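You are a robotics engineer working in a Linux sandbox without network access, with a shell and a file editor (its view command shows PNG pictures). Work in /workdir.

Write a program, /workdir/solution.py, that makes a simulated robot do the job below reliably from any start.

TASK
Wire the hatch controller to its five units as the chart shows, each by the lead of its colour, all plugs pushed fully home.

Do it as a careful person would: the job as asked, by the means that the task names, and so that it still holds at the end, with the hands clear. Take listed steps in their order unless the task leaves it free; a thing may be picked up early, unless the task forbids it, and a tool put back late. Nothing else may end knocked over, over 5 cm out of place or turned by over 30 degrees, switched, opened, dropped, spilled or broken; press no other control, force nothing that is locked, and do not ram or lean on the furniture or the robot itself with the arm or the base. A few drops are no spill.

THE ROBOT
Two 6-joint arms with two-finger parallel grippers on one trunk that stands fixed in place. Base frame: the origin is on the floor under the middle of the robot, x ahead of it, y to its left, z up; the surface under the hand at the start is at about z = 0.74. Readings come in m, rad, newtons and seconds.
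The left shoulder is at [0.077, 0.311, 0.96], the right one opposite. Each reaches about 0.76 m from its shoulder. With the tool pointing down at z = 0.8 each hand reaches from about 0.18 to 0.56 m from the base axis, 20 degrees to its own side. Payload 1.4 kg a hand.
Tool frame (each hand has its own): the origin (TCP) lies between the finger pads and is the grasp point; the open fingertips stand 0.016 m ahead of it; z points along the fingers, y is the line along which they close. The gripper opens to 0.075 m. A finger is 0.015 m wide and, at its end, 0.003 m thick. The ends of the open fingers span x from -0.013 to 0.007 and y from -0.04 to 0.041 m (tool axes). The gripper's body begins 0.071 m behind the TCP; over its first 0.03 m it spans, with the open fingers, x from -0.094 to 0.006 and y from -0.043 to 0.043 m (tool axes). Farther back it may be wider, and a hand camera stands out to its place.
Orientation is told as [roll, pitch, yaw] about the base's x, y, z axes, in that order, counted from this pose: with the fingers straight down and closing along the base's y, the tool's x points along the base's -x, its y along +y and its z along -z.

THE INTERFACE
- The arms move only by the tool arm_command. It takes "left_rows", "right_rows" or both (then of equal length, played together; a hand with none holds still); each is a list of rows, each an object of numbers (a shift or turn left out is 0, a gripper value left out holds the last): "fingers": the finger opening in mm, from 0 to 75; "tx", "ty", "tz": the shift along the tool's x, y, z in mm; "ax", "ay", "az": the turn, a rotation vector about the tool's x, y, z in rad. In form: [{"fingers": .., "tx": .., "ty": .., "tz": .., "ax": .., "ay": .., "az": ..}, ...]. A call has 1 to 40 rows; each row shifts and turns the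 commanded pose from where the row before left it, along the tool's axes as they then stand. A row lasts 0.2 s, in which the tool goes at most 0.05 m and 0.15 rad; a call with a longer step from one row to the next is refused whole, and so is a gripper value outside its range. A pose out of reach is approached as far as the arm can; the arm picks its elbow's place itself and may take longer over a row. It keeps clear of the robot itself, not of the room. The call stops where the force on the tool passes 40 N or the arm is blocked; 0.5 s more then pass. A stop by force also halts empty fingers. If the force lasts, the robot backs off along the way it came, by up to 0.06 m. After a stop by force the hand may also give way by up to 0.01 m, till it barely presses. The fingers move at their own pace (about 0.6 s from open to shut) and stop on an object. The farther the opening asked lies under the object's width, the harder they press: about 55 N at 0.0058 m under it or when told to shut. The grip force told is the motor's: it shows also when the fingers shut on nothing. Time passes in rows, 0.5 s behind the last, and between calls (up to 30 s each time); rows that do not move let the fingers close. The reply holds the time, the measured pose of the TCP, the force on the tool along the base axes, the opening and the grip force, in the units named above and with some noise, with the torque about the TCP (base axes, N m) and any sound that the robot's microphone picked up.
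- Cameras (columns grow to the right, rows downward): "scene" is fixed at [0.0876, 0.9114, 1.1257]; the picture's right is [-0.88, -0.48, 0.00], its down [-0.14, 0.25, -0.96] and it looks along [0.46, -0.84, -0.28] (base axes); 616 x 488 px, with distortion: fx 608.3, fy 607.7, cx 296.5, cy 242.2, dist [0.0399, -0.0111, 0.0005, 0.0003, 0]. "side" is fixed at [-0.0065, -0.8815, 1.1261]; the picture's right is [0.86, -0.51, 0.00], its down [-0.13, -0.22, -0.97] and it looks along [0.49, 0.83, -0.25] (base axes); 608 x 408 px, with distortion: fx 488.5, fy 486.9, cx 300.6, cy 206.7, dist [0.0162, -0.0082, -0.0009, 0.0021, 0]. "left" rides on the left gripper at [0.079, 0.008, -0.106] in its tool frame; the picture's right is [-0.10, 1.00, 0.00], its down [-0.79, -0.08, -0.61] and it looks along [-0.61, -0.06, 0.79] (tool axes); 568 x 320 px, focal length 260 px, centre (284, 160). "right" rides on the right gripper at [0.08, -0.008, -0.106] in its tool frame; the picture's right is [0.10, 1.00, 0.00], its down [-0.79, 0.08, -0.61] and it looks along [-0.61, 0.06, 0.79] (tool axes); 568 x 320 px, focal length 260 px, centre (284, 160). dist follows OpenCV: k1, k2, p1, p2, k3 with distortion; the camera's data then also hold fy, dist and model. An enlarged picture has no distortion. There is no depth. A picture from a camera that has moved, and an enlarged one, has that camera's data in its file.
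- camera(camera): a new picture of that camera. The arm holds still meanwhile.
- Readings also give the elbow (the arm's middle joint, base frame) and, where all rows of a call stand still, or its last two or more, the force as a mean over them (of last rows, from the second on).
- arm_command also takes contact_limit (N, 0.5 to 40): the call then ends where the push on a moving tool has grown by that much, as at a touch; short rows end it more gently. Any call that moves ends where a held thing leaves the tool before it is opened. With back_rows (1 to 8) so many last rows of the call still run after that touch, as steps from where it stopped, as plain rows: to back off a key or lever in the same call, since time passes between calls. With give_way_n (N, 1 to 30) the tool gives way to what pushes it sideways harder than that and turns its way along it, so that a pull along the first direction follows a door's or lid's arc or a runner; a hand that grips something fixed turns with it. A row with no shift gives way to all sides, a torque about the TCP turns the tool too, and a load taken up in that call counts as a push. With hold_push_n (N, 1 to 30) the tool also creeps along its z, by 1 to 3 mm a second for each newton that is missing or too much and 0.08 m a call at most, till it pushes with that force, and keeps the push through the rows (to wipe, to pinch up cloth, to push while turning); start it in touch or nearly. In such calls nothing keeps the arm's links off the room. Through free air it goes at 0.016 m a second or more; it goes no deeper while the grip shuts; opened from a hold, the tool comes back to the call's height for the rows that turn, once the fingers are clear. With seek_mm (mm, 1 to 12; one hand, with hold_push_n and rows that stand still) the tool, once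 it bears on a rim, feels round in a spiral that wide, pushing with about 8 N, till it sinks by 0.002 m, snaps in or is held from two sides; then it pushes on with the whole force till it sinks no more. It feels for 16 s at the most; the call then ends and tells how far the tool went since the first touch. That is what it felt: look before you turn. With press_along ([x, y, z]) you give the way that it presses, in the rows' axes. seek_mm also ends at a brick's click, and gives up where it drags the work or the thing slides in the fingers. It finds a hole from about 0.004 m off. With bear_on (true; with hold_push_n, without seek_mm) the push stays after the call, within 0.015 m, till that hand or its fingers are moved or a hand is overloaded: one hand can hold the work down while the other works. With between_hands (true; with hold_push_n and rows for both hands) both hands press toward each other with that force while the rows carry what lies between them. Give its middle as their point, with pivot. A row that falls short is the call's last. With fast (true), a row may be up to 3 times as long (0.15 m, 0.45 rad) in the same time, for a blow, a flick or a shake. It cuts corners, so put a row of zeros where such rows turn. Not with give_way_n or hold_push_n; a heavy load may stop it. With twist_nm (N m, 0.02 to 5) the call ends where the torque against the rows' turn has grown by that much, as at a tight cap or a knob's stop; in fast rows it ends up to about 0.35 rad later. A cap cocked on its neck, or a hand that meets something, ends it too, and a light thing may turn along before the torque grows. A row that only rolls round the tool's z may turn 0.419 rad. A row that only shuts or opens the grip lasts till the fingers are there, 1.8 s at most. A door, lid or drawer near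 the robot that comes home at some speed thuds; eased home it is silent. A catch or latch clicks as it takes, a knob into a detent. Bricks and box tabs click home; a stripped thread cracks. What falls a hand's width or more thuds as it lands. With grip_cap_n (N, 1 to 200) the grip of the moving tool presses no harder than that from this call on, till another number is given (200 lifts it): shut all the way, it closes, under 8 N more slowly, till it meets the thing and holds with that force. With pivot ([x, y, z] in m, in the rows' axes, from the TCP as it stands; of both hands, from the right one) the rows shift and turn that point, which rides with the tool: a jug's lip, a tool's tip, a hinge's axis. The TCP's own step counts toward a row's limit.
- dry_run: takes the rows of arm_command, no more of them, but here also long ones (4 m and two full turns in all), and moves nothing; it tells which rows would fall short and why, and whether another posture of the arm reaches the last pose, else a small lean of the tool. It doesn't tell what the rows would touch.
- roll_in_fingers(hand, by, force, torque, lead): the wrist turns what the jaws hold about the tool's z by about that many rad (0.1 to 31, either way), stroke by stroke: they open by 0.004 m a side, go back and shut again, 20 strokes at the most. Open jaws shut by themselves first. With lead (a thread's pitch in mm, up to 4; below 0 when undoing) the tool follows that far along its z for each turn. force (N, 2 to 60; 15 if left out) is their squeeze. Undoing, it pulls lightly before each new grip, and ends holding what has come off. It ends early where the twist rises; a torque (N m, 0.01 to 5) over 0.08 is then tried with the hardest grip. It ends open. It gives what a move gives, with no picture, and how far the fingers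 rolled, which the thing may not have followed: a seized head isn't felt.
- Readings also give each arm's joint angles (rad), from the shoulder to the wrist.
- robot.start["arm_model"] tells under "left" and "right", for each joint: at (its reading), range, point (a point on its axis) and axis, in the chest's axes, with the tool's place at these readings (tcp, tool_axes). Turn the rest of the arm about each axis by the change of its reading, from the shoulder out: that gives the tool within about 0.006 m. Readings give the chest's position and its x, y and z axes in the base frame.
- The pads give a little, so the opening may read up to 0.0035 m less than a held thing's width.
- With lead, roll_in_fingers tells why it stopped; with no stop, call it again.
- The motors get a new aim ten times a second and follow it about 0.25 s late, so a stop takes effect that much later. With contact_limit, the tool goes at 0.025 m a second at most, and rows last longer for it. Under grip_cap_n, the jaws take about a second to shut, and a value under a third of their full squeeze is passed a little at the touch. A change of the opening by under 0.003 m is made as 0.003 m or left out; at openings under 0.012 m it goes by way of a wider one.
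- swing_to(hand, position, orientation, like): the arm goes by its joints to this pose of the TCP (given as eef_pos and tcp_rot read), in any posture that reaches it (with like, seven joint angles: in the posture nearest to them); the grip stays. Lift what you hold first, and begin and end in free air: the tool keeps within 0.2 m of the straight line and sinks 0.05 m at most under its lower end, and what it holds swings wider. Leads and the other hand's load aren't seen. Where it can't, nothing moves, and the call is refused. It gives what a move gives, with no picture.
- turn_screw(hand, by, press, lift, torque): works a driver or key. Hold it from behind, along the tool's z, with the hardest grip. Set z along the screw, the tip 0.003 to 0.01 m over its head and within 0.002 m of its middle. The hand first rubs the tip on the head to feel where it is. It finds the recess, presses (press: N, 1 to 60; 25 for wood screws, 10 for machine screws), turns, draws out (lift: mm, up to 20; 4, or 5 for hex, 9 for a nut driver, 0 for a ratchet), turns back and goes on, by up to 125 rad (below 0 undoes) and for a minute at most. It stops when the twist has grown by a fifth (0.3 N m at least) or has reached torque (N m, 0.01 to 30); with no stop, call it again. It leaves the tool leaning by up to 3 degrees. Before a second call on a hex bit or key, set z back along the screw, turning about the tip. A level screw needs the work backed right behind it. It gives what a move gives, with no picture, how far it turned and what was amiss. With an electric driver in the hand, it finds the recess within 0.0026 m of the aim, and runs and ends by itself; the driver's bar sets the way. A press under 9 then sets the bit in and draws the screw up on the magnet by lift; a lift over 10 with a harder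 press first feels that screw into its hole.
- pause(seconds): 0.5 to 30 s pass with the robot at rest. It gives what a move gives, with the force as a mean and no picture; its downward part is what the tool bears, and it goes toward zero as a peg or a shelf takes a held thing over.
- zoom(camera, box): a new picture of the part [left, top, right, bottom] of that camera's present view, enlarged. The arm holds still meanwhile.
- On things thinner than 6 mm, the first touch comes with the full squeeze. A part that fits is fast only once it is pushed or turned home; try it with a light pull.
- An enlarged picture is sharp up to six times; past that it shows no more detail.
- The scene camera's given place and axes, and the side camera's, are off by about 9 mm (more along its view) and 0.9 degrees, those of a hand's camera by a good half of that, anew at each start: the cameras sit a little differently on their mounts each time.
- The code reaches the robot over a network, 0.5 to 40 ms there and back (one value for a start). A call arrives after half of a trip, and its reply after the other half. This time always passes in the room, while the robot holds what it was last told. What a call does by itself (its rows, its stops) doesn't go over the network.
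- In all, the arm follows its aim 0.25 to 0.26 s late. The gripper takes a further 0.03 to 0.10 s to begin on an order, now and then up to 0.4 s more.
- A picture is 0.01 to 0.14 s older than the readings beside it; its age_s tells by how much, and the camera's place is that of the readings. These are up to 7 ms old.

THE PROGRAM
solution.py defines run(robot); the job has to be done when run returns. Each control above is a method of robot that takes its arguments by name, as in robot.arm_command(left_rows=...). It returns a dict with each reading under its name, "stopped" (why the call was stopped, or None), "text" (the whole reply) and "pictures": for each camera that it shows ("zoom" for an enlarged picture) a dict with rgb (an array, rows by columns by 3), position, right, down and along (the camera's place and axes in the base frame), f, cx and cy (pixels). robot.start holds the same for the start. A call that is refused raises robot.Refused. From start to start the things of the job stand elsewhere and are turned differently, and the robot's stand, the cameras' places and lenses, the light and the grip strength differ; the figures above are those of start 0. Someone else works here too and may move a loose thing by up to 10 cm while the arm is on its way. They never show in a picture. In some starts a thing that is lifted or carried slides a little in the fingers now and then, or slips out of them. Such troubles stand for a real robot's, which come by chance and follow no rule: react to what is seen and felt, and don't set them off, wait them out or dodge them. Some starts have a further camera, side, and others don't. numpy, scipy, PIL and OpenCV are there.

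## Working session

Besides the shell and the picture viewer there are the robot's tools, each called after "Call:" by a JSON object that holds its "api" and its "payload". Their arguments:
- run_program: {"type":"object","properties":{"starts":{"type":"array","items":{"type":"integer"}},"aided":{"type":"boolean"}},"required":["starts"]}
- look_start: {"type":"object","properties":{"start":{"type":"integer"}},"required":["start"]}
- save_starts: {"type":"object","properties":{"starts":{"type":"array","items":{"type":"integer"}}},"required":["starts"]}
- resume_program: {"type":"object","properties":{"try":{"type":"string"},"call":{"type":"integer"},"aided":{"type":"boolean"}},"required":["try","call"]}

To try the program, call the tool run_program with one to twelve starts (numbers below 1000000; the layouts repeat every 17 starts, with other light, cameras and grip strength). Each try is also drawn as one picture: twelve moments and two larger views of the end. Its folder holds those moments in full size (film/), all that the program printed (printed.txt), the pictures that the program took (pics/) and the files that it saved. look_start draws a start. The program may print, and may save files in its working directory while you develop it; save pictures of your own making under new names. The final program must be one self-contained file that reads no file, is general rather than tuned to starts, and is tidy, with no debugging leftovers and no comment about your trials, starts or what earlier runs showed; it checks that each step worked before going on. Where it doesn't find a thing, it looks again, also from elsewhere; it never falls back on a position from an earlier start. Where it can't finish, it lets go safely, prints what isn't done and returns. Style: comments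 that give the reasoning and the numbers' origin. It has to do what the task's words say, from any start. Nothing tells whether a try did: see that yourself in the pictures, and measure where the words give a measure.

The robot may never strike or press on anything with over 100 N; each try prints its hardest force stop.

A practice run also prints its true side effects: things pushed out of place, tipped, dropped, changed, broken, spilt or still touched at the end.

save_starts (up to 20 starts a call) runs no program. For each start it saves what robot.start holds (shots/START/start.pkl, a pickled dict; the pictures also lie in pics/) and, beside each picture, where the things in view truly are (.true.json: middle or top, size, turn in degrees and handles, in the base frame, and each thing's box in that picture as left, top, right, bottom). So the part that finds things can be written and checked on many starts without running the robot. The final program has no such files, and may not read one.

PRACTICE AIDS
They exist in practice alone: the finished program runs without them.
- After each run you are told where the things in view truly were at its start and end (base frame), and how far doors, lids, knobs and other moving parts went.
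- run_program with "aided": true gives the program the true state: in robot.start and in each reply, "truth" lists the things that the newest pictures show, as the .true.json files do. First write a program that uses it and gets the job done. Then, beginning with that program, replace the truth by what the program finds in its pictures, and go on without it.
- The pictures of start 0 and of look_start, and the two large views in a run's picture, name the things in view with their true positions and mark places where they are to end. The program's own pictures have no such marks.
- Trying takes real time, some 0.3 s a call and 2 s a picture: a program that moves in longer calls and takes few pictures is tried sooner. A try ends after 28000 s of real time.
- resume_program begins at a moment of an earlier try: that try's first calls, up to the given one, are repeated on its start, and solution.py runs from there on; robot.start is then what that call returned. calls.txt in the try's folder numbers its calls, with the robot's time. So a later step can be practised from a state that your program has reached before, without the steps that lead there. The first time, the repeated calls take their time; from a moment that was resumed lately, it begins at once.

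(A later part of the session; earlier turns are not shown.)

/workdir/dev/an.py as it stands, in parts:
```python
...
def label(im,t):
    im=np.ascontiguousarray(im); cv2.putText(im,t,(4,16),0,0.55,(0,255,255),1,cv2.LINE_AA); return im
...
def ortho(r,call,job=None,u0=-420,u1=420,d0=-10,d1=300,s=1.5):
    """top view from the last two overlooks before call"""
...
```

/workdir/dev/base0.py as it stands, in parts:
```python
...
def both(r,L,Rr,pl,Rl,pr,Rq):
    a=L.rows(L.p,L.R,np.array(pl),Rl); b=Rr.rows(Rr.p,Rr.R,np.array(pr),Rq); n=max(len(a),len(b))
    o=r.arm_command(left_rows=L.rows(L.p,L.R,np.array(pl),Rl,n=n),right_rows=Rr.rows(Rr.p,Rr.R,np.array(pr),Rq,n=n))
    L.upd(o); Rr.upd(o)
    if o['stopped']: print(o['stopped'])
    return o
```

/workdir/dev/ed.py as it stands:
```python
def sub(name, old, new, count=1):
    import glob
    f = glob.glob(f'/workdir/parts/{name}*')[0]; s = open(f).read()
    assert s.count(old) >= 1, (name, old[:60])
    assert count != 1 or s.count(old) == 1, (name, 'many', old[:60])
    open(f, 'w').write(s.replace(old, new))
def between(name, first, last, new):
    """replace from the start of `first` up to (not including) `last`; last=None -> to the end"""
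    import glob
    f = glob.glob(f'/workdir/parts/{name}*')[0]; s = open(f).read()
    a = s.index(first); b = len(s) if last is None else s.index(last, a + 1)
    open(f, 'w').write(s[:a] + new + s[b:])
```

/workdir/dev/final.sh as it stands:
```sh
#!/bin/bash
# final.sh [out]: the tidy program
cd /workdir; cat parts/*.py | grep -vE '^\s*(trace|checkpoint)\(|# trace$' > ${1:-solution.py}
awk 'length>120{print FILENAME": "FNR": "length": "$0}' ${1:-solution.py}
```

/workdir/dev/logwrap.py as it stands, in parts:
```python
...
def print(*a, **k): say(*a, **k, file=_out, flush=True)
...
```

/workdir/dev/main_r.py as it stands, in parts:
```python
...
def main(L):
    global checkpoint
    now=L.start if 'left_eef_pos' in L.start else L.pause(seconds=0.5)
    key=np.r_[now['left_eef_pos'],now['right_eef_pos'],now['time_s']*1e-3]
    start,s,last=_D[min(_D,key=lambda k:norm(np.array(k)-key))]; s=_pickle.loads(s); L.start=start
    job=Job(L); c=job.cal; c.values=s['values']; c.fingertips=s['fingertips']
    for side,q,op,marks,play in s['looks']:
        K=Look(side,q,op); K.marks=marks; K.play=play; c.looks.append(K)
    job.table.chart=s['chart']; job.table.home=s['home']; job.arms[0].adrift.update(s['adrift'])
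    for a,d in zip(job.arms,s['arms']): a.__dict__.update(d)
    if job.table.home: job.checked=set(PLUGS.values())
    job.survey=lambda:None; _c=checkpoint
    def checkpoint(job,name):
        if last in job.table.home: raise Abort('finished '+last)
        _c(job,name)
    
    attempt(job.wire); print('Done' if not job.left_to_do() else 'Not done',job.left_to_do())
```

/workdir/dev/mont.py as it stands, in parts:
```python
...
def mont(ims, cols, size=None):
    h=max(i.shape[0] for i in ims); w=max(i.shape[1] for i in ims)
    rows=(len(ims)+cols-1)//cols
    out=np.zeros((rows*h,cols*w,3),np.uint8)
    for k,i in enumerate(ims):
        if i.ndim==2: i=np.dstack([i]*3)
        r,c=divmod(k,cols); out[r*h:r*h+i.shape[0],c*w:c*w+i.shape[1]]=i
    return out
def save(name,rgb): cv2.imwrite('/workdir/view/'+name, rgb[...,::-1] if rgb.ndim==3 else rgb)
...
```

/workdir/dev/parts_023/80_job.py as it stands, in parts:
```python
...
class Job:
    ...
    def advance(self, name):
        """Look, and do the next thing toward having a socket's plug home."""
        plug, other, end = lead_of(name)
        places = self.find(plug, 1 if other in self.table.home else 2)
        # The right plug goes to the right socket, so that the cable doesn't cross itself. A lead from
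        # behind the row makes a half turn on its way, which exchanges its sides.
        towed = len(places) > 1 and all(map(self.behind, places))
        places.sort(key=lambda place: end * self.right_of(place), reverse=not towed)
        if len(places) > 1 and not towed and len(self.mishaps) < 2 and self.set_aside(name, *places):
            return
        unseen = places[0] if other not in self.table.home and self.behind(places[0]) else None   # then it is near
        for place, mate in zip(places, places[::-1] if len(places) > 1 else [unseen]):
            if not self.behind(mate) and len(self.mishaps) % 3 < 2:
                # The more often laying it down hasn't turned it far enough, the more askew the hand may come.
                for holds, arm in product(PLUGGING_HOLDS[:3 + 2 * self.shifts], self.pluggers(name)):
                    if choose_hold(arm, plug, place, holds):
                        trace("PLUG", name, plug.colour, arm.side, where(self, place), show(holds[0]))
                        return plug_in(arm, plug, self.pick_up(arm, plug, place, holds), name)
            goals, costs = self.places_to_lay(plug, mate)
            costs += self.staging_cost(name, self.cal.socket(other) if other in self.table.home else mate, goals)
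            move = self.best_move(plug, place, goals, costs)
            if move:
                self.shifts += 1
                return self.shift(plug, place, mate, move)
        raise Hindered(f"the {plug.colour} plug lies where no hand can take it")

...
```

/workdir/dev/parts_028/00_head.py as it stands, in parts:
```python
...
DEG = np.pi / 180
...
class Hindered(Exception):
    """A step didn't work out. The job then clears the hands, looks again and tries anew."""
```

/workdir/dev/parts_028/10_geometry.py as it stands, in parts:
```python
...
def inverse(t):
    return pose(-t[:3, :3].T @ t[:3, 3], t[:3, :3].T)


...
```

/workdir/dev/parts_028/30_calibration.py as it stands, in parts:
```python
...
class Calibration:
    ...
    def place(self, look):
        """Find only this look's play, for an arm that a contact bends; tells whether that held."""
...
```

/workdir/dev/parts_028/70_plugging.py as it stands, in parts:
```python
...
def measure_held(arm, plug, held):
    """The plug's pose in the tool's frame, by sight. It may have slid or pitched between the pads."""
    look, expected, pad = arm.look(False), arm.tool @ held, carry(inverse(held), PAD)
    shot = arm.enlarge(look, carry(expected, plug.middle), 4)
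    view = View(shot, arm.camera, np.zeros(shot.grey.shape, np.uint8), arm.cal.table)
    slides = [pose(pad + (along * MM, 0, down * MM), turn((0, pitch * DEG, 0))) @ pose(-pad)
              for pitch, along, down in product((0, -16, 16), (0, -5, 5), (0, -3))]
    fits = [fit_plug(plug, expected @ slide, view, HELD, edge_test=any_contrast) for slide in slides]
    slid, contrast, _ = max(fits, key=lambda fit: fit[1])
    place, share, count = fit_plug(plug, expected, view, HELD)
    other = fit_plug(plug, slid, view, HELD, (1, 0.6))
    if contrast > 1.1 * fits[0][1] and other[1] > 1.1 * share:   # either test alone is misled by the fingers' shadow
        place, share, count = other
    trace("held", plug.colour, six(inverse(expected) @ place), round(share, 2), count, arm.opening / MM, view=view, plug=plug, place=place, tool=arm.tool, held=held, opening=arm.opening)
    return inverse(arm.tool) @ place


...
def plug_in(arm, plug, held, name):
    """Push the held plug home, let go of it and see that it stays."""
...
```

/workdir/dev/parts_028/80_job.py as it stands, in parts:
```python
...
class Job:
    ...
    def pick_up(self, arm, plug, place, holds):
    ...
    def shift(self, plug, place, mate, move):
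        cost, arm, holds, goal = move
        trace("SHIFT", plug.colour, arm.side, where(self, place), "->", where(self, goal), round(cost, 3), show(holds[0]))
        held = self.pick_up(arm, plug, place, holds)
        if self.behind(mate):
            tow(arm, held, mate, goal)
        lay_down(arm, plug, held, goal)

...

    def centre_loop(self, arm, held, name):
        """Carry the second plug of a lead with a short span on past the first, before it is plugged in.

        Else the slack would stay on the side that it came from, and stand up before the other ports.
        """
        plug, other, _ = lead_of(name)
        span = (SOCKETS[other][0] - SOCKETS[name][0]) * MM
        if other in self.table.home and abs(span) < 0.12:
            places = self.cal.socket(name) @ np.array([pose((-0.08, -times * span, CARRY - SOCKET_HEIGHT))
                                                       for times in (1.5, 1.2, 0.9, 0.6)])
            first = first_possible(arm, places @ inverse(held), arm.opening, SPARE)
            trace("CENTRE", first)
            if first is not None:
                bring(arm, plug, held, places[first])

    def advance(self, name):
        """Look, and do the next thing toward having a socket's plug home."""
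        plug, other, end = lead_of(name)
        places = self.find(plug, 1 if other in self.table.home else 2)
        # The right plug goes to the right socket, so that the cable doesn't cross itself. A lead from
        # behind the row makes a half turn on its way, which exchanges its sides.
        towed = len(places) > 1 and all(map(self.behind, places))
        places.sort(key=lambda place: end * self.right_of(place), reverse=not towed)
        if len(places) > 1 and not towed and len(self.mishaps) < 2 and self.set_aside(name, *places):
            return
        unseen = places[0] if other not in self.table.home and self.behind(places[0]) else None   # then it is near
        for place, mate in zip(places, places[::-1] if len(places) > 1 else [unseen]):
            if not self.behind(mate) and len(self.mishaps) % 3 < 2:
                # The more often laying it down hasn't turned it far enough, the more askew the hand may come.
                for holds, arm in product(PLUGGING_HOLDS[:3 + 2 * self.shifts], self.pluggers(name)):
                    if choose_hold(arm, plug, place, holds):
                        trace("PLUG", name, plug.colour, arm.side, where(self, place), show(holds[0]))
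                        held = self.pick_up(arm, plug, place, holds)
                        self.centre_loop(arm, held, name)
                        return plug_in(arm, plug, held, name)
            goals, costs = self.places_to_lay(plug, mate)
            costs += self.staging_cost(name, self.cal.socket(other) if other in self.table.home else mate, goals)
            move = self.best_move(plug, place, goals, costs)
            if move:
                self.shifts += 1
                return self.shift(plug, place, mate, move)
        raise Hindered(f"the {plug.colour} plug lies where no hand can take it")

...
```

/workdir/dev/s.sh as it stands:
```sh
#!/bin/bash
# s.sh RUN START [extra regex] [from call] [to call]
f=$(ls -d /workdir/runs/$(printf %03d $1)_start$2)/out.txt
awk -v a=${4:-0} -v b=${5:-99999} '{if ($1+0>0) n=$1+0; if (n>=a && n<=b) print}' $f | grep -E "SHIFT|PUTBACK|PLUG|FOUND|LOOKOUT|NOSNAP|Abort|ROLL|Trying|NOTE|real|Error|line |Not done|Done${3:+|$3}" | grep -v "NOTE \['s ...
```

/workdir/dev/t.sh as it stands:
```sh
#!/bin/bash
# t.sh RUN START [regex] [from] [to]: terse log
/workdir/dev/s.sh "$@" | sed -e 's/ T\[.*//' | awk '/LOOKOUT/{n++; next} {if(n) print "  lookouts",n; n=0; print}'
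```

View /workdir/view/a.png

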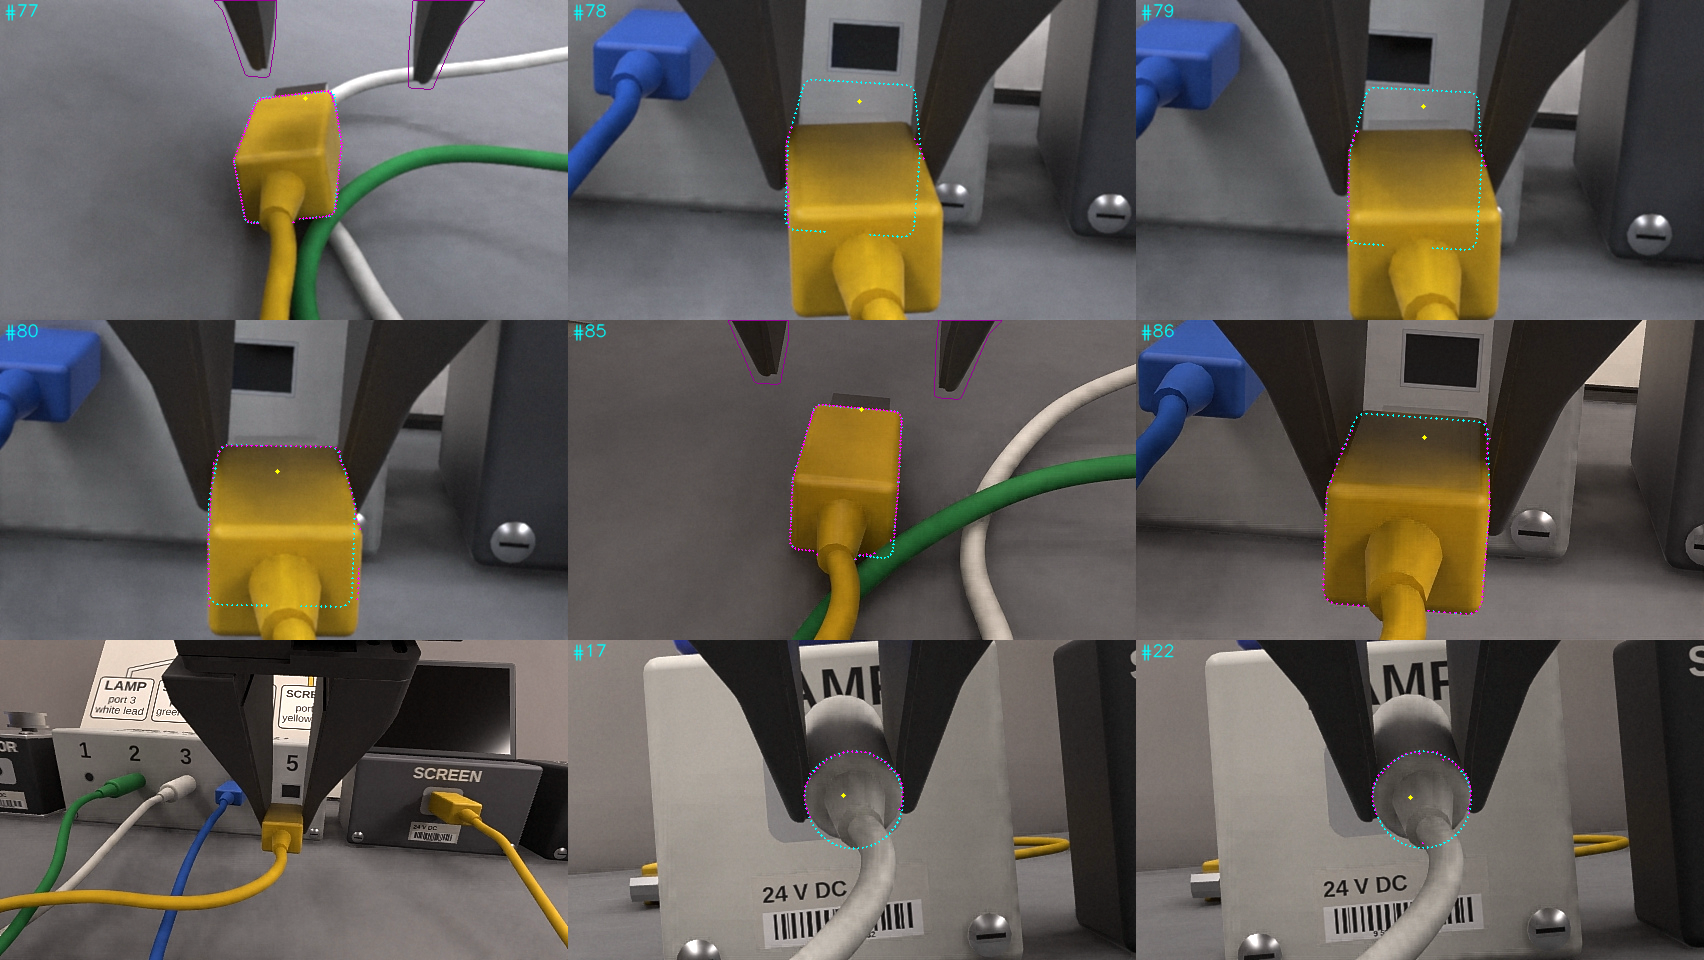

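```bash
cd /workdir && dev/t.sh 28 147 'width|held|down' 135 160 | cut -c1-110; dev/py <<'E'
import re,collections
sh=collections.defaultdict(list); tries=collections.Counter(); low=[]
for d in sorted(glob.glob('runs/02[2348]_*')):
    n=0
    for l in open(d+'/out.txt'):
        w=l.replace('[',' ').replace(']',' ').split()
        if len(w)>3 and w[2]=='held':
            sh[w[3]].append(float(w[10]))
            if float(w[10])<0.42 or abs(float(w[8]))>8 or abs(float(w[4]))>4: low.append((d[5:],*w[3:12],w[-1]))
        if len(w)>3 and w[2]=='enter': n+=1
        if n and (' push ' in l and 'snap' in l): tries[n,'ok']+=1; n=0
        if n and 'Trying anew' in l: tries[n,'bad']+=1; n=0
print(sorted(tries.items()))
for c,v in sh.items(): print(c,len(v),np.percentile(v,[0,2,10,50,90]))
for x in low: print(*x)
E
```

```text
 143 96 down [-1.53 -0.45 -0.13] 
 145 97 width -1.80 
 151 102 held white [-1.16 0.09 -9.35 0.02 19.2 0.51] 0.72 50 11.20 #15
[((1, 'ok'), 449), ((2, 'bad'), 1), ((2, 'ok'), 28), ((3, 'ok'), 3), ((4, 'ok'), 1), ((8, 'bad'), 2)]
blue 114 [0.68 0.7  0.74 0.78 0.82]
white 110 [0.41 0.44 0.52 0.62 0.72]
green 99 [0.46 0.49 0.53 0.64 0.71]
yellow 112 [0.16 0.43 0.73 0.82 0.88]
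red 104 [0.44 0.55 0.64 0.7  0.75]
022_start41 yellow 11.94 1.43 1.29 0.96 0.19 3.46 0.40 43 #95
022_start41 yellow 6.37 -0.44 1.37 -0.59 -8.77 -2.29 0.82 89 #96
022_start43 red 1.92 -0.15 -0.45 0.02 8.66 0.1 0.72 55 #111
023_start110 yellow -6.56 -0. -0.07 1.29 4.14 -0.28 0.63 69 #72
024_start117 yellow -2.32 0.11 0.18 -1.97 -21.09 0.51 0.77 100 #63
024_start118 white 0.05 -0.11 0.26 0.02 -0.68 0.16 0.41 32 #28
028_start139 yellow -9.34 0.22 -0.15 0.06 1.83 1.12 0.77 85 #86
028_start141 yellow -1.5 -0.25 4.72 1.51 -9.82 0.05 0.74 81 #78
028_start143 yellow 8.69 0.58 -0.46 0.36 0.28 0.18 0.73 80 #75
028_start144 yellow 0.71 -0.38 0.25 -0.26 1.46 0.72 0.16 17 #78
028_start144 yellow -0.42 -0.05 -0.13 -0.62 -1.91 -0.35 0.23 25 #79
028_start144 yellow -13.59 0.49 -2.3 -1.46 6.93 2.88 0.62 68 #80
028_start147 white -1.16 0.09 -9.35 0.02 19.2 0.51 0.72 50 #15
```

```bash
cd /workdir && ls runs/023_start110 runs/023_start110/film | tr '\n' ' '; for x in 22:41:95 23:110:72 28:141:78 28:143:75; do IFS=: read a b c <<< $x; grep -E "PLUG|width|gaps|#$c\$" runs/0${a}_start$b/out.txt | grep -B4 "#$c\$" | sed 's/ T\[.*//' | cut -c1-100; echo; done; dev/py <<'E'
import re
ims=[]
for n in (23,28):
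  for d in sorted(glob.glob(f'runs/0{n}_*')):
    st=int(d.split('start')[1]); r=R(n,st)
    c=[int(l.split()[0]) for l in open(r.dir+'/out.txt') if 'FOUND red' in l][1]
    ims.append(label(ortho(r,c,u0=-200,u1=360,d1=240,s=2.0),f'      {st}'))
save('a.png',mont(ims,6))
E
```

```text
runs/023_start110: calls.txt extra.pkl film film.png log.pkl out.txt pics printed.txt solution.py states.pkl  runs/023_start110/film: 00_0s.png 01_24s.png 02_58s.png 03_82s.png 04_120s.png 05_154s.png 06_215s.png 07_269s.png 08_376s.png 09_465s.png 10_611s.png 11_649s.png  709   497 PLUG SCREEN yellow right (d79 u79 79°) F35 b16 
 727   508 PLUG SCREEN yellow right (d82 u62 -99°) F35 b16 skew36 
 735   516    gaps 39.00 39.00 
 738   520    width -1.10 
 744   526    held yellow [11.94  1.43  1.29  0.96  0.19  3.46] 0.40 43 15.90 #95

 552   400    width -0.80 
 592   426 PLUG port 5 yellow right (d167 u-205 68°) F35 b16 
 601   437    gaps 39.00 3.00 
 604   442    width -1.00 
 610   449    held yellow [-6.56 -0.   -0.07  1.29  4.14 -0.28] 0.63 69 16.00 #72

 607   436    width -1.00 
 664   475 PLUG port 5 yellow right (d135 u-236 108°) F35 b16 skew-12 
 673   485    gaps 39.00 39.00 
 676   490    width -1.10 
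 700   511    held yellow [-1.5  -0.25  4.72  1.51 -9.82  0.05] 0.74 81 15.70 #78

 647   470    width -1.20 
 668   484 PLUG SCREEN yellow right (d102 u149 -104°) F35 b16 skew36 
 677   493    gaps 39.00 35.00 
 680   497    width -0.80 
 686   504    held yellow [ 8.69  0.58 -0.46  0.36  0.28  0.18] 0.73 80 16.00 #75
```

View /workdir/view/a.png

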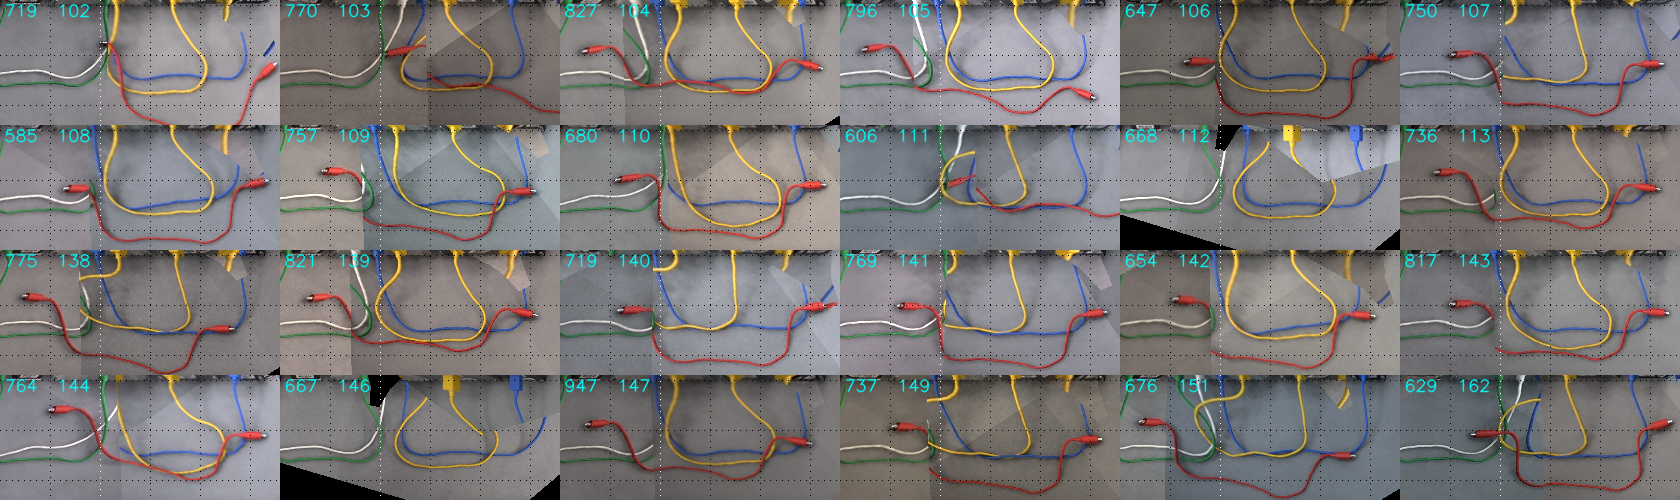

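```bash
cd /workdir && dev/py <<'E'
from ed import *
for n,st,a,b in ((28,139,705,711),(28,144,612,618),(23,110,603,608)):
    r=R(n,st)
    for i in range(a,b):
        o=r.log[i][2]
        if 'right_eef_pos' in o: print(st,i,len(r.log[i][1].get('right_rows',[])),o['right_eef_pos'],o['right_gripper_width'],o['right_grasp_force'],o['right_wrist_force'],o.get('heard'))
between('80','''    def centre_loop''','''    def advance''','')
sub('80','''                        held = self.pick_up(arm, plug, place, holds)
                        self.centre_loop(arm, held, name)
                        return plug_in(arm, plug, held, name)
''','''                        return plug_in(arm, plug, self.pick_up(arm, plug, place, holds), name)
''')
sub('70','''    return inverse(arm.tool) @ place
''','''    # Even in the fingers' shade, 0.4 of the outline agrees. Pitched far, it is seen too nearly end on to aim it.
    if share < 0.25 or place[:3, 0] @ expected[:3, 0] < np.cos(14 * DEG):
        raise Hindered(f"the {plug.colour} plug has shifted in the fingers")
    return inverse(arm.tool) @ place
''')
E
```

```text
139 705 1 [0.2937, 0.1699, 0.7585] 0.016 52.6 [0.0, 0.0, -0.6] None
139 706 5 [0.2928, 0.1667, 0.8122] 0.016 52.8 [1.5, 2.7, -2.8] None
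139 707 22 [0.3549, -0.2856, 0.8132] 0.016 53.5 [0.6, 0.4, -0.8] None
139 708 8 [0.3931, -0.1291, 0.8161] 0.016 52.8 [-2.8, -3.0, 0.9] None
139 709 4 [0.3922, -0.1292, 0.7824] 0.016 52.7 [-0.4, -0.6, 2.1] None
144 612 1 [0.2703, 0.2896, 0.7762] 0.0164 56.4 [-0.9, -0.2, 0.5] None
144 613 5 [0.2696, 0.2883, 0.826] 0.0161 56.8 [1.5, 5.3, -2.4] None
144 614 19 [0.3467, -0.1761, 0.8257] 0.0161 55.9 [3.4, 2.1, -1.4] None
144 615 8 [0.3831, -0.0151, 0.8263] 0.0161 55.8 [-2.2, -4.0, -0.3] None
144 616 4 [0.3809, -0.0142, 0.7949] 0.0161 56.6 [-0.3, -0.2, 1.3] None
110 603 1 [0.2686, 0.2631, 0.7764] 0.016 56.0 [-0.6, -0.7, 0.2] None
110 604 4 [0.2687, 0.2622, 0.8081] 0.016 55.9 [-0.2, -0.8, -2.2] None
110 605 17 [0.3812, -0.0183, 0.8137] 0.016 55.9 [-0.3, 0.5, -0.6] None
110 606 3 [0.3853, -0.0159, 0.7947] 0.016 56.3 [0.4, 1.0, 2.3] None
```

```bash
cd /workdir && dev/final.sh /tmp/f.py; sed -n '/^# -* geometry/,/^class Chain/p' /tmp/f.py | head -75; sed -n '/^class Shot/,/^# -* plugs/p' /tmp/f.py
```

```text
# ---------------------------------------------------------------- geometry
# Poses are 4x4 matrices. Lengths are in metres unless a comment says mm.

FINGERS_DOWN = np.diag([-1.0, 1.0, -1.0])   # tool axes at roll = pitch = yaw = 0


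def norm(v):
    return np.linalg.norm(v, axis=-1)


def wrap(angle):
    return (angle + np.pi) % (2 * np.pi) - np.pi


def skew(v):
    """Matrices K with K @ w == cross(v, w), for one vector or many."""
    v = np.asarray(v, float)
    k = np.zeros(v.shape[:-1] + (3, 3))
    k[..., 2, 1], k[..., 0, 2], k[..., 1, 0] = v[..., 0], v[..., 1], v[..., 2]
    return k - np.swapaxes(k, -1, -2)


def turn(vector):
    """Rotation matrix of a rotation vector."""
    angle = float(np.sqrt(np.dot(vector, vector)))
    if angle < 1e-12:
        return np.eye(3)
    k = skew(np.asarray(vector) / angle)
    return np.eye(3) + np.sin(angle) * k + (1 - np.cos(angle)) * k @ k


def turn_vector(matrix):
    return Rotation.from_matrix(matrix).as_rotvec()


def pose(position=(0, 0, 0), axes=np.eye(3)):
    t = np.eye(4)
    t[:3, :3], t[:3, 3] = axes, position
    return t


def level_pose(position, yaw):
    return pose(position, turn(yaw * UP))


def inverse(t):
    return pose(-t[:3, :3].T @ t[:3, 3], t[:3, :3].T)


def carry(t, points):
    """Points given in frame t, told in the frame that t is given in."""
    return np.asarray(points) @ t[:3, :3].T + t[:3, 3]


def raised(t, height):
    return pose(height * UP) @ t


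def heading(t):
    return np.arctan2(t[1, 0], t[0, 0])


def unrolled(t):
    """The pose turned about its x axis till its y axis is level."""
    return t @ pose(axes=turn((-np.arctan2(t[2, 1], t[2, 2]), 0, 0)))


class Chain:
class Shot:
    """One picture of a hand camera, whole or enlarged."""

    def __init__(self, picture):
        self.rgb = np.asarray(picture["rgb"])
        self.grey = self.rgb.astype(np.float32).mean(axis=2)
        self.f = float(picture["f"])
        # cx, cy count from the picture's corner, array indices from the first pixel's middle.
        self.centre = np.array([picture["cx"], picture["cy"]], float) - 0.5
        self.size = np.array(self.rgb.shape[1::-1])

    def pixels(self, seen):
        """Pixels of points given in the camera's frame."""
        return self.centre + self.f * seen[..., :2] / np.maximum(seen[..., 2:], 1e-3)

    def slopes(self, pixels):
        return (np.asarray(pixels) - self.centre) / self.f

    def rays(self, pixels):
        slopes = self.slopes(pixels)
        rays = np.concatenate([slopes, np.ones_like(slopes[..., :1])], axis=-1)
        return rays / norm(rays)[..., None]

    def shows(self, pixels, margin=2):
        return np.all((pixels >= margin) & (pixels <= self.size - 1 - margin), axis=-1)


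def sample(image, pixels):
    """Bilinear samples of an image on a 2-D array of pixel places."""
    return cv2.remap(image, np.asarray(pixels, np.float32), None, cv2.INTER_LINEAR,
                     borderMode=cv2.BORDER_REPLICATE)


def blur(image, sigma):
    return cv2.GaussianBlur(image, (0, 0), max(float(sigma), 0.3))


def disc(diameter):
    size = 2 * max(int(round((diameter - 1) / 2)), 0) + 1
    return cv2.getStructuringElement(cv2.MORPH_ELLIPSE, (size, size))


def peak_shift(before, at, after):
    """Where the parabola through three samples has its top, counted from the middle one."""
    return 0.5 * (before - after) / np.minimum(before - 2 * at + after, -1e-9)


# ---------------------------------------------------------------- the row of boxes
# The six boxes are bolted down with their fronts in one plane, the "panel". Its frame has the
# origin in the mouth of port 3, x into the sockets and z up. Places on the fronts are (u, v) in mm,
# to the right and upward; they are the equipment's dimensions, measured in rectified close-ups.

SOCKET_HEIGHT = 38 * MM   # of all ten sockets, over the table
SOCKETS = {               # u, and the hole's diameter or its width and height
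    "LAMP": (-300, (6.5,)), "SENSOR": (-222, (4.5,)), "MOTOR": (-150, (6.5,)),
    "port 1": (-76, (6.5,)), "port 2": (-38, (4.5,)), "port 3": (0, (6.5,)),
    "port 4": (38, (13.2, 5.7)), "port 5": (76, (13.0, 9.0)),
    "SCREEN": (180, (13.0, 9.0)), "READER": (295, (13.2, 5.7)),
}
DIGITS = {                # the pen strokes, 2 mm wide, of the number 20 mm over each port
    "port 1": [(-2.4, 3.8), (0.3, 4.8), (0.3, -4.6), (-2.5, -4.6), (2.9, -4.6)],
    "port 2": [(-2.8, 3.5), (-1.2, 4.8), (1.1, 4.7), (2.4, 3.4), (2.1, 1.2), (-1.9, -2.5),
               (-3.0, -4.4), (2.6, -4.6)],
    "port 3": [(-2.6, 3.9), (-0.6, 5.1), (1.9, 4.4), (2.4, 2.3), (0.3, 0.3), (2.7, -1.5),
               (2.1, -3.9), (-0.7, -4.7), (-2.8, -3.3)],
    "port 4": [(1.8, -4.5), (1.4, 5.2), (-3.8, -2.0), (3.1, -2.4)],
    "port 5": [(2.0, 4.9), (-2.6, 4.7), (-2.8, 0.6), (1.1, 1.1), (2.8, -0.8), (2.1, -3.8),
               (-0.7, -4.7), (-2.9, -3.5)],
}


def on_front(u, v):
    """Panel coordinates of places (u, v) on the fronts."""
    u, v = np.broadcast_arrays(u, v)
    return np.stack([np.zeros(u.shape), -u * MM, v * MM], axis=-1)


def box_distance(points, half, radius):
    """Signed distance from a box with rounded edges, in two or three dimensions."""
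    d = np.abs(points) - (np.asarray(half) - radius)
    return norm(np.maximum(d, 0)) + np.minimum(d.max(axis=-1), 0) - radius


def draw_front(name, du, v):
    """How the front looks round one socket (0 dark to 1 light), du mm to the right of it."""
    places = np.stack([du, v], axis=-1)
    size = np.array(SOCKETS[name][1])
    dark = norm(places) - size[0] / 2 if len(size) == 1 else box_distance(places, size / 2, 0)
    if name in DIGITS:
        stroke = np.array(DIGITS[name]) + (0, 20)
        for a, b in zip(stroke, stroke[1:]):
            along = np.clip((places - a) @ (b - a) / norm(b - a) ** 2, 0, 1)
            dark = np.minimum(dark, norm(places - a - along[..., None] * (b - a)) - 1)
    elif name != "LAMP":   # the dark units have a light patch and a light label; the lamp is light
        light = np.minimum(box_distance(places - (0, 0.1), (13.07, 10.15), 3.5),
                           box_distance(places - (0, -23.1), (17.12, 7.17), 0))
        dark = np.minimum(dark, -light)
    return np.clip(0.5 + dark / 0.3, 0, 1).astype(np.float32)


def list_marks():
    """Small windows (socket, du, v, half width, half height) that can each be found alone."""
    marks = []
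    for name, (_, size) in SOCKETS.items():
        marks.append((name, 0, 0, size[0] / 2 + 2.5, size[-1] / 2 + 2.5))
        if name in DIGITS:
            marks.append((name, 0, 20, 6, 7.5))
        elif name != "LAMP":
            for way in (-1, 1):
                marks += [(name, 12 * way, 0, 3.5, 12.5), (name, 17.3 * way, -23, 2, 9.5)]
    return marks


MARKS = list_marks()


def grid(half_width, half_height, step):
    """Offsets (to the right, upward) of a picture's samples from its middle."""
    columns, rows = int(round(half_width / step)), int(round(half_height / step))
    return np.meshgrid(np.arange(-columns, columns + 1) * step, np.arange(rows, -rows - 1, -1) * step)


def match_marks(shots, panel, reach, marks=MARKS):
    """Find marks within reach mm of where the panel's pose in the camera's frame puts them.

    Gives {mark: (point on the panel, slopes of the ray to it, their standard deviation)}.
    """
    step, found = 0.25, {}
    for mark in marks:
        name, du, v, half_width, half_height = mark
        u = SOCKETS[name][0] + du
        seen = carry(panel, on_front(u, v))
        if seen[2] < 0.05 or seen @ panel[:3, 0] < 0.4 * norm(seen):   # behind, or too grazing
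            continue
        corners = carry(panel, on_front(u + half_width * np.array([-1, 1, 1, -1]),
                                        v + half_height * np.array([1, 1, -1, -1])))
        showing = [s for s in shots if s.shows(s.pixels(corners)).all()]
        if not showing:
            continue
        shot = max(showing, key=lambda s: s.f)
        pixel = seen[2] / shot.f / MM
        if pixel > 1.6:
            continue
        gu, gv = grid(half_width, half_height, step)
        pattern = blur(draw_front(name, du + gu, v + gv), 0.65 * pixel / step)
        gu, gv = grid(gu.max() + reach, gv.max() + reach, step)
        patch = sample(shot.grey, shot.pixels(carry(panel, on_front(u + gu, v + gv))))
        score = cv2.matchTemplate(blur(patch, 0.6), blur(pattern, 0.6), cv2.TM_CCOEFF_NORMED)
        row, col = np.unravel_index(score.argmax(), score.shape)
        inner = 0 < row < score.shape[0] - 1 and 0 < col < score.shape[1] - 1
        window = patch[row:row + pattern.shape[0], col:col + pattern.shape[1]]
        # A finger, plug or cable over the mark spoils the likeness or the contrast.
        if not inner or score[row, col] < 0.88 or window.std() < 0.3 * pattern.std() * window.mean():
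            continue
        shift_u = (col + peak_shift(*score[row, col - 1:col + 2]) - score.shape[1] // 2) * step
        shift_v = (score.shape[0] // 2 - row - peak_shift(*score[row - 1:row + 2, col])) * step
        ray = carry(panel, on_front(u + shift_u, v + shift_v))
        sigma = np.hypot(0.15 / shot.f, 0.06 * MM / seen[2])   # the picture's and the model's share
        found[mark] = (on_front(u, v), ray[:2] / ray[2], sigma)
    return found


def find_controller(shot, camera):
    """Search a picture for the controller's five holes and numbers.

    The camera's read pose can be 6 degrees off, so the fronts are tried at several rolls as well
    as distances and yaws. Gives the likeness and the panel's pose as this camera pose sees it.
    """
    step = 1.6
    du, v = grid(88, 19.2, step / 4)
    pattern = np.min([draw_front(n, du - SOCKETS[n][0], v + 10) for n in DIGITS], axis=0)
    pattern = blur(1 - pattern, 1.6 * 4 / step)[::4, ::4]
    # Thin dark things against their ground, whatever the light.
    ground = cv2.morphologyEx(shot.grey, cv2.MORPH_CLOSE, disc(shot.f * 0.05))
    ink = blur(np.clip(1 - shot.grey / (ground + 1), 0, 0.6), shot.f * 0.005)
    u, v = grid(320, 70, step)
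    places, best = on_front(u, v), (-1.0, None)
    for distance in np.geomspace(0.17, 0.42, 38):
        for roll in np.arange(-10, 10.1, 2) * DEG:
            for yaw in (-7 * DEG, 0, 7 * DEG):
                origin = (camera[0, 3] + distance, camera[1, 3], TABLE_GUESS + SOCKET_HEIGHT)
                plane = pose(origin, turn(yaw * UP) @ turn((roll, 0, 0)))
                flat = sample(ink, shot.pixels(carry(inverse(camera) @ plane, places)))
                score = cv2.matchTemplate(flat, pattern, cv2.TM_CCOEFF_NORMED)
                row, col = np.unravel_index(score.argmax(), score.shape)
                if score[row, col] > best[0]:
                    middle = row + pattern.shape[0] // 2, col + pattern.shape[1] // 2
                    best = float(score[row, col]), plane @ pose(on_front(u[middle], v[middle] - 10))
    return best


# ---------------------------------------------------------------- calibration by sight
# The joints read a few degrees off and the cameras sit some millimetres off, anew at each start.
# Every look at the panel is kept, and all are fitted together with these unknowns.

TABLE_GUESS = 0.74
# Standard deviations before anything is seen: the brief's 2 to 6 degrees, which lie mostly in the
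# base and wrist joints, and its figures for a hand camera's mount.
JOINT_DOUBT = np.array([2.0, 0.8, 0.8, 3.0, 2.0, 3.0]) * DEG
MOUNT_DOUBT = np.array([6 * MM] * 3 + [0.35 * DEG] * 3)
PANEL_DOUBT = np.array([0.3, 0.3, 2 * MM, 20 * DEG])
# What is left from one posture to the next: play in the gears, by joint.
PLAY = np.array([0.08, 0.04, 0.04, 0.08, 0.1, 0.12]) * DEG
# The links bend under their weight: rad per N m about each joint, and masses (kg) for that torque.
BENDING = np.array([0, 0.05, 0.03, 0.4, 0.8, 0.8]) * DEG
LINK_MASSES = np.array([0, 1.5, 1.0, 0.45, 0.4, 0.7])
# The point of a fingertip that the hand camera sees foremost: tool x, y past the opening, z.
FINGERTIP = np.array([5.5, 2.3, 17.0]) * MM


class Look:
    """What one hand camera saw while its arm stood still."""

    def __init__(self, side, q, opening):
        self.side, self.q, self.opening = side, q, opening
        self.shots, self.marks = [], {}
        self.play = np.zeros(6)


def ray_residuals(camera, points, slopes, sigmas, tolerance):
    """Weighted misses of rays, and their derivative by a shift of the points."""
    seen = carry(inverse(camera), points)
    ideal = seen[:, :2] / seen[:, 2:]
    weight = 1 / np.hypot(sigmas, norm(ideal - slopes) / tolerance)   # Cauchy: strays count little
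    by_seen = np.concatenate([np.broadcast_to(np.eye(2), (len(seen), 2, 2)), -ideal[:, :, None]], axis=2)
    by_point = by_seen @ camera[:3, :3].T * (weight / seen[:, 2])[:, None, None]
    return ((ideal - slopes) * weight[:, None]).ravel(), by_point


class Calibration:
    """Where the tools, the cameras and the panel truly are."""

    def __init__(self, start):
        self.chains = {s: Chain(start, s) for s in SIDES}
        self.given_mounts = {}
        for side in SIDES:
            p = start["pictures"][side]
            axes = turn(turn_vector(np.column_stack([p["right"], p["down"], p["along"]])))
            self.given_mounts[side] = inverse(self.chains[side].tool) @ pose(p["position"], axes)
        # For each arm six joint offsets and the mount's shift and turn; then the panel's x, y, z, yaw.
        self.expected = np.r_[np.zeros(24), 0.5, 0.0, TABLE_GUESS + SOCKET_HEIGHT, 0.0]
        self.doubt = np.r_[np.tile(np.r_[JOINT_DOUBT, MOUNT_DOUBT], 2), PANEL_DOUBT]
        self.values = self.expected.copy()
        self.looks = []
        self.fingertips = {}   # side: (points in the tool's frame, slopes, standard deviations)

    def arm_values(self, side):
        return self.values[12 * SIDES.index(side):][:12]

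    @property
    def panel(self):
        return level_pose(self.values[24:27], self.values[27])

    @property
    def table(self):
        return self.values[26] - SOCKET_HEIGHT

    def socket(self, name):
        return self.panel @ pose(on_front(SOCKETS[name][0], 0))

    def mount(self, side):
        values = self.arm_values(side)
        given = self.given_mounts[side]
        return pose(given[:3, 3] + values[6:9], turn(values[9:12]) @ given[:3, :3])

    def joint_errors(self, side, q):
        """True less read joint angles."""
        tool, points, axes = self.chains[side].links(q)
        centres = (points + np.vstack([points[1:], tool[:3, 3]])) / 2
        levers = np.triu(np.einsum("ijk,ik->ij", centres - points[:, None], axes @ skew(UP)))
        return self.arm_values(side)[:6] + BENDING * 9.81 * (levers @ LINK_MASSES)

    def links(self, side, q, play=0.0):
        return self.chains[side].links(q + self.joint_errors(side, q) + play)

    def tool(self, look):
        return self.links(look.side, look.q, look.play)[0]

    def camera(self, look):
        return self.tool(look) @ self.mount(look.side)

    def _linearise(self, look, tolerance):
        points, slopes, sigmas = (np.array(a) for a in zip(*look.marks.values()))
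        tool, pivots, axes = self.links(look.side, look.q, look.play)
        camera, panel = tool @ self.mount(look.side), self.panel
        points = carry(panel, points)
        miss, by_point = ray_residuals(camera, points, slopes, sigmas, tolerance)
        moves = np.zeros((len(points), 3, 28))   # of each point relative to the camera
        first = 12 * SIDES.index(look.side)
        moves[:, :, first:first + 6] = np.cross(points[:, None] - pivots, axes).transpose(0, 2, 1)
        moves[:, :, first + 6:first + 9] = -tool[:3, :3]
        moves[:, :, first + 9:first + 12] = skew(points - camera[:3, 3]) @ tool[:3, :3]
        moves[:, :, 24:27] = np.eye(3)
        moves[:, :, 27] = np.cross(UP, points - panel[:3, 3])
        return miss, (by_point @ moves).reshape(-1, 28), first

    def fit(self, tolerances=(3, 2)):
        """One Gauss-Newton step per tolerance (in standard deviations) for stray matches."""
        for tolerance in tolerances:
            normal = np.diag(self.doubt ** -2)
            slope = normal @ (self.values - self.expected)
            for side, (points, slopes, sigmas) in self.fingertips.items():
                mount, first = self.mount(side), 12 * SIDES.index(side) + 6
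                miss, by_point = ray_residuals(mount, points, slopes, sigmas, 1e3)
                jac = np.concatenate([-by_point, by_point @ skew(points - mount[:3, 3])], 2).reshape(-1, 6)
                normal[first:first + 6, first:first + 6] += jac.T @ jac
                slope[first:first + 6] += jac.T @ miss
            plays = []
            for look in (k for k in self.looks if k.marks):
                # Each look's own play is eliminated (Schur complement), and recovered below.
                miss, jac, first = self._linearise(look, tolerance)
                own = jac[:, first:first + 6]
                spread = np.linalg.inv(own.T @ own + np.diag(PLAY ** -2))
                shared, own_slope = own.T @ jac, own.T @ miss + look.play / PLAY ** 2
                normal += jac.T @ jac - shared.T @ spread @ shared
                slope += jac.T @ miss - shared.T @ spread @ own_slope
                plays.append((look, spread, shared, own_slope))
            step = -np.linalg.solve(normal, slope)
            self.values += step
            for look, spread, shared, own_slope in plays:
                look.play = look.play - spread @ (own_slope + shared @ step)

    def misses(self, look):
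        """How far each mark of a look lies from the fitted model, in standard deviations."""
        panel = inverse(self.camera(look)) @ self.panel
        misses = {}
        for mark, (point, slopes, sigma) in look.marks.items():
            seen = carry(panel, point)
            misses[mark] = float(norm(seen[:2] / seen[2] - slopes) / sigma)
        return misses

    def add(self, look, reach=6.0):
        """Match the panel's marks in a look and take it into the fit; tells how many held."""
        if look not in self.looks:
            self.looks.append(look)
        look.marks = match_marks(look.shots, inverse(self.camera(look)) @ self.panel, reach)
        self.fit((12, 4, 2))
        held = {m: look.marks[m] for m, miss in self.misses(look).items() if miss < 5}
        look.marks = held if len(held) >= 3 else {}
        if not look.marks:
            look.play = np.zeros(6)
        self.fit((2,))
        return len(look.marks)

    def add_first(self, look):
        """As add, for an arm of which nothing is known yet. Changes nothing if it fails."""
        camera = self.camera(look)
        likeness, panel = find_controller(look.shots[0], camera)
        on_controller = [m for m in MARKS if m[0] in DIGITS]
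        look.marks = match_marks(look.shots, inverse(camera) @ panel, 5.0, on_controller)
        if likeness < 0.5 or len(look.marks) < 6:
            return 0
        self.looks.append(look)
        self.fit((1e3, 1e3, 100, 10))
        self.add(look)
        return self.add(look)

    def place(self, look):
        """Find only this look's play, for an arm that a contact bends; tells whether that held."""
        look.marks = match_marks(look.shots, inverse(self.camera(look)) @ self.panel, 8.0)
        if len(look.marks) < 3:
            return False
        give = 6 * PLAY
        for tolerance in (100, 12, 4, 2):
            miss, jac, first = self._linearise(look, tolerance)
            own = jac[:, first:first + 6]
            look.play = look.play - np.linalg.solve(own.T @ own + np.diag(give ** -2),
                                                    own.T @ miss + look.play / give ** 2)
        return sum(miss < 5 for miss in self.misses(look).values()) >= 3


def find_fingertip(shot, mount, point):
    """Slopes of the ray to the fingertip at a point of the tool's frame, dark against the table."""
    to_camera, way = inverse(mount), np.sign(point[1])
    seen = carry(to_camera, point)
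    expected, scale = shot.pixels(seen), shot.f / seen[2] * MM
    # The finger's round end is the outline's foremost point, looking ahead and a little outward.
    ahead = shot.pixels(carry(to_camera, point + (0, 0.25 * way * MM, MM))) - expected
    grey = blur(shot.grey, 1.0)
    cut = cv2.threshold(np.minimum(grey, np.percentile(grey, 70)).astype(np.uint8), 0, 1, cv2.THRESH_OTSU)[0]
    dark = cv2.morphologyEx((grey <= cut).astype(np.uint8), cv2.MORPH_OPEN, disc(scale))
    labels = cv2.connectedComponents(dark)[1]
    tips = []
    for label in set(labels[-1]) - {0}:   # the fingers come in over the picture's lower edge
        pixels = np.argwhere(labels == label)[:, ::-1]
        behind = (pixels @ ahead).max() / norm(ahead) - pixels @ ahead / norm(ahead)
        tip = np.average(pixels, axis=0, weights=np.clip(0.6 - behind / scale, 0, None))
        area = np.sum(norm(pixels - tip) < 6 * scale) / scale ** 2   # mm^2 of the last 6 mm
        if shot.shows(tip, 10) and 18 < area < 40:
            tips.append(tip)
    return shot.slopes(min(tips, key=lambda t: norm(t - expected))) if tips else None


# Sections of a finger, in mm: tool z, least and greatest x, thickness. From the brief and close-ups.
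FINGER = np.array([(17.5, -2, 6.5, 3.5), (-3, -18, 7.5, 5.5), (-35, -54, 7.5, 19), (-71, -96, 7.5, 32)])


def finger_corners(way, opening, first):
    """Corners (tool frame) of the piece of a finger between two of its sections."""
    return np.array([(x * MM, way * (opening / 2 + y * MM), z * MM)
                     for z, back, front, thick in FINGER[first:first + 2]
                     for x in (back, front) for y in (0, thick)])


def fill_outline(image, pixels, value=1):
    hull = cv2.convexHull(np.round(np.clip(pixels, -1e4, 1e4) * 16).astype(np.int32))
    cv2.fillConvexPoly(image, hull, value, shift=4)


def gripper_mask(shot, mount, opening):
    """The pixels that the hand's own gripper hides."""
    mask, to_camera = np.zeros(shot.grey.shape, np.uint8), inverse(mount)
    body = np.array([(x, y, z) for x in (-94, 8) for y in (-75, 75) for z in (-60, -75)]) * MM
    pieces = [finger_corners(way, opening, i) for way in (-1, 1) for i in range(len(FINGER) - 1)]
    for corners in pieces + [body]:
        fill_outline(mask, shot.pixels(carry(to_camera, corners)))
    return cv2.dilate(mask, disc(shot.f * 0.008))


CAMERA_CORNERS = np.array(list(product((64, 94), (-23, 23), (-91, -121)))) * MM   # 15 mm round its place


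def hand_points(opening):
    """Points (tool frame) on the edges of the fingers, the gripper's body and the hand camera."""
    edges = np.vstack([np.linspace(*np.split(finger_corners(way, opening, i), 2), 6).reshape(-1, 3)
                       for way in (-1, 1) for i in range(len(FINGER) - 1)])
    backs = (edges[::4] + edges[1::4]) / 2   # a box's corner would fit between a finger's two rear edges
    body = np.array(list(product((-94, -60, -27, 6), (-48, 0, 48), (-71, -100, -135, -170)))) * MM
    return np.vstack([edges, backs, body, CAMERA_CORNERS])


# ---------------------------------------------------------------- plugs
```

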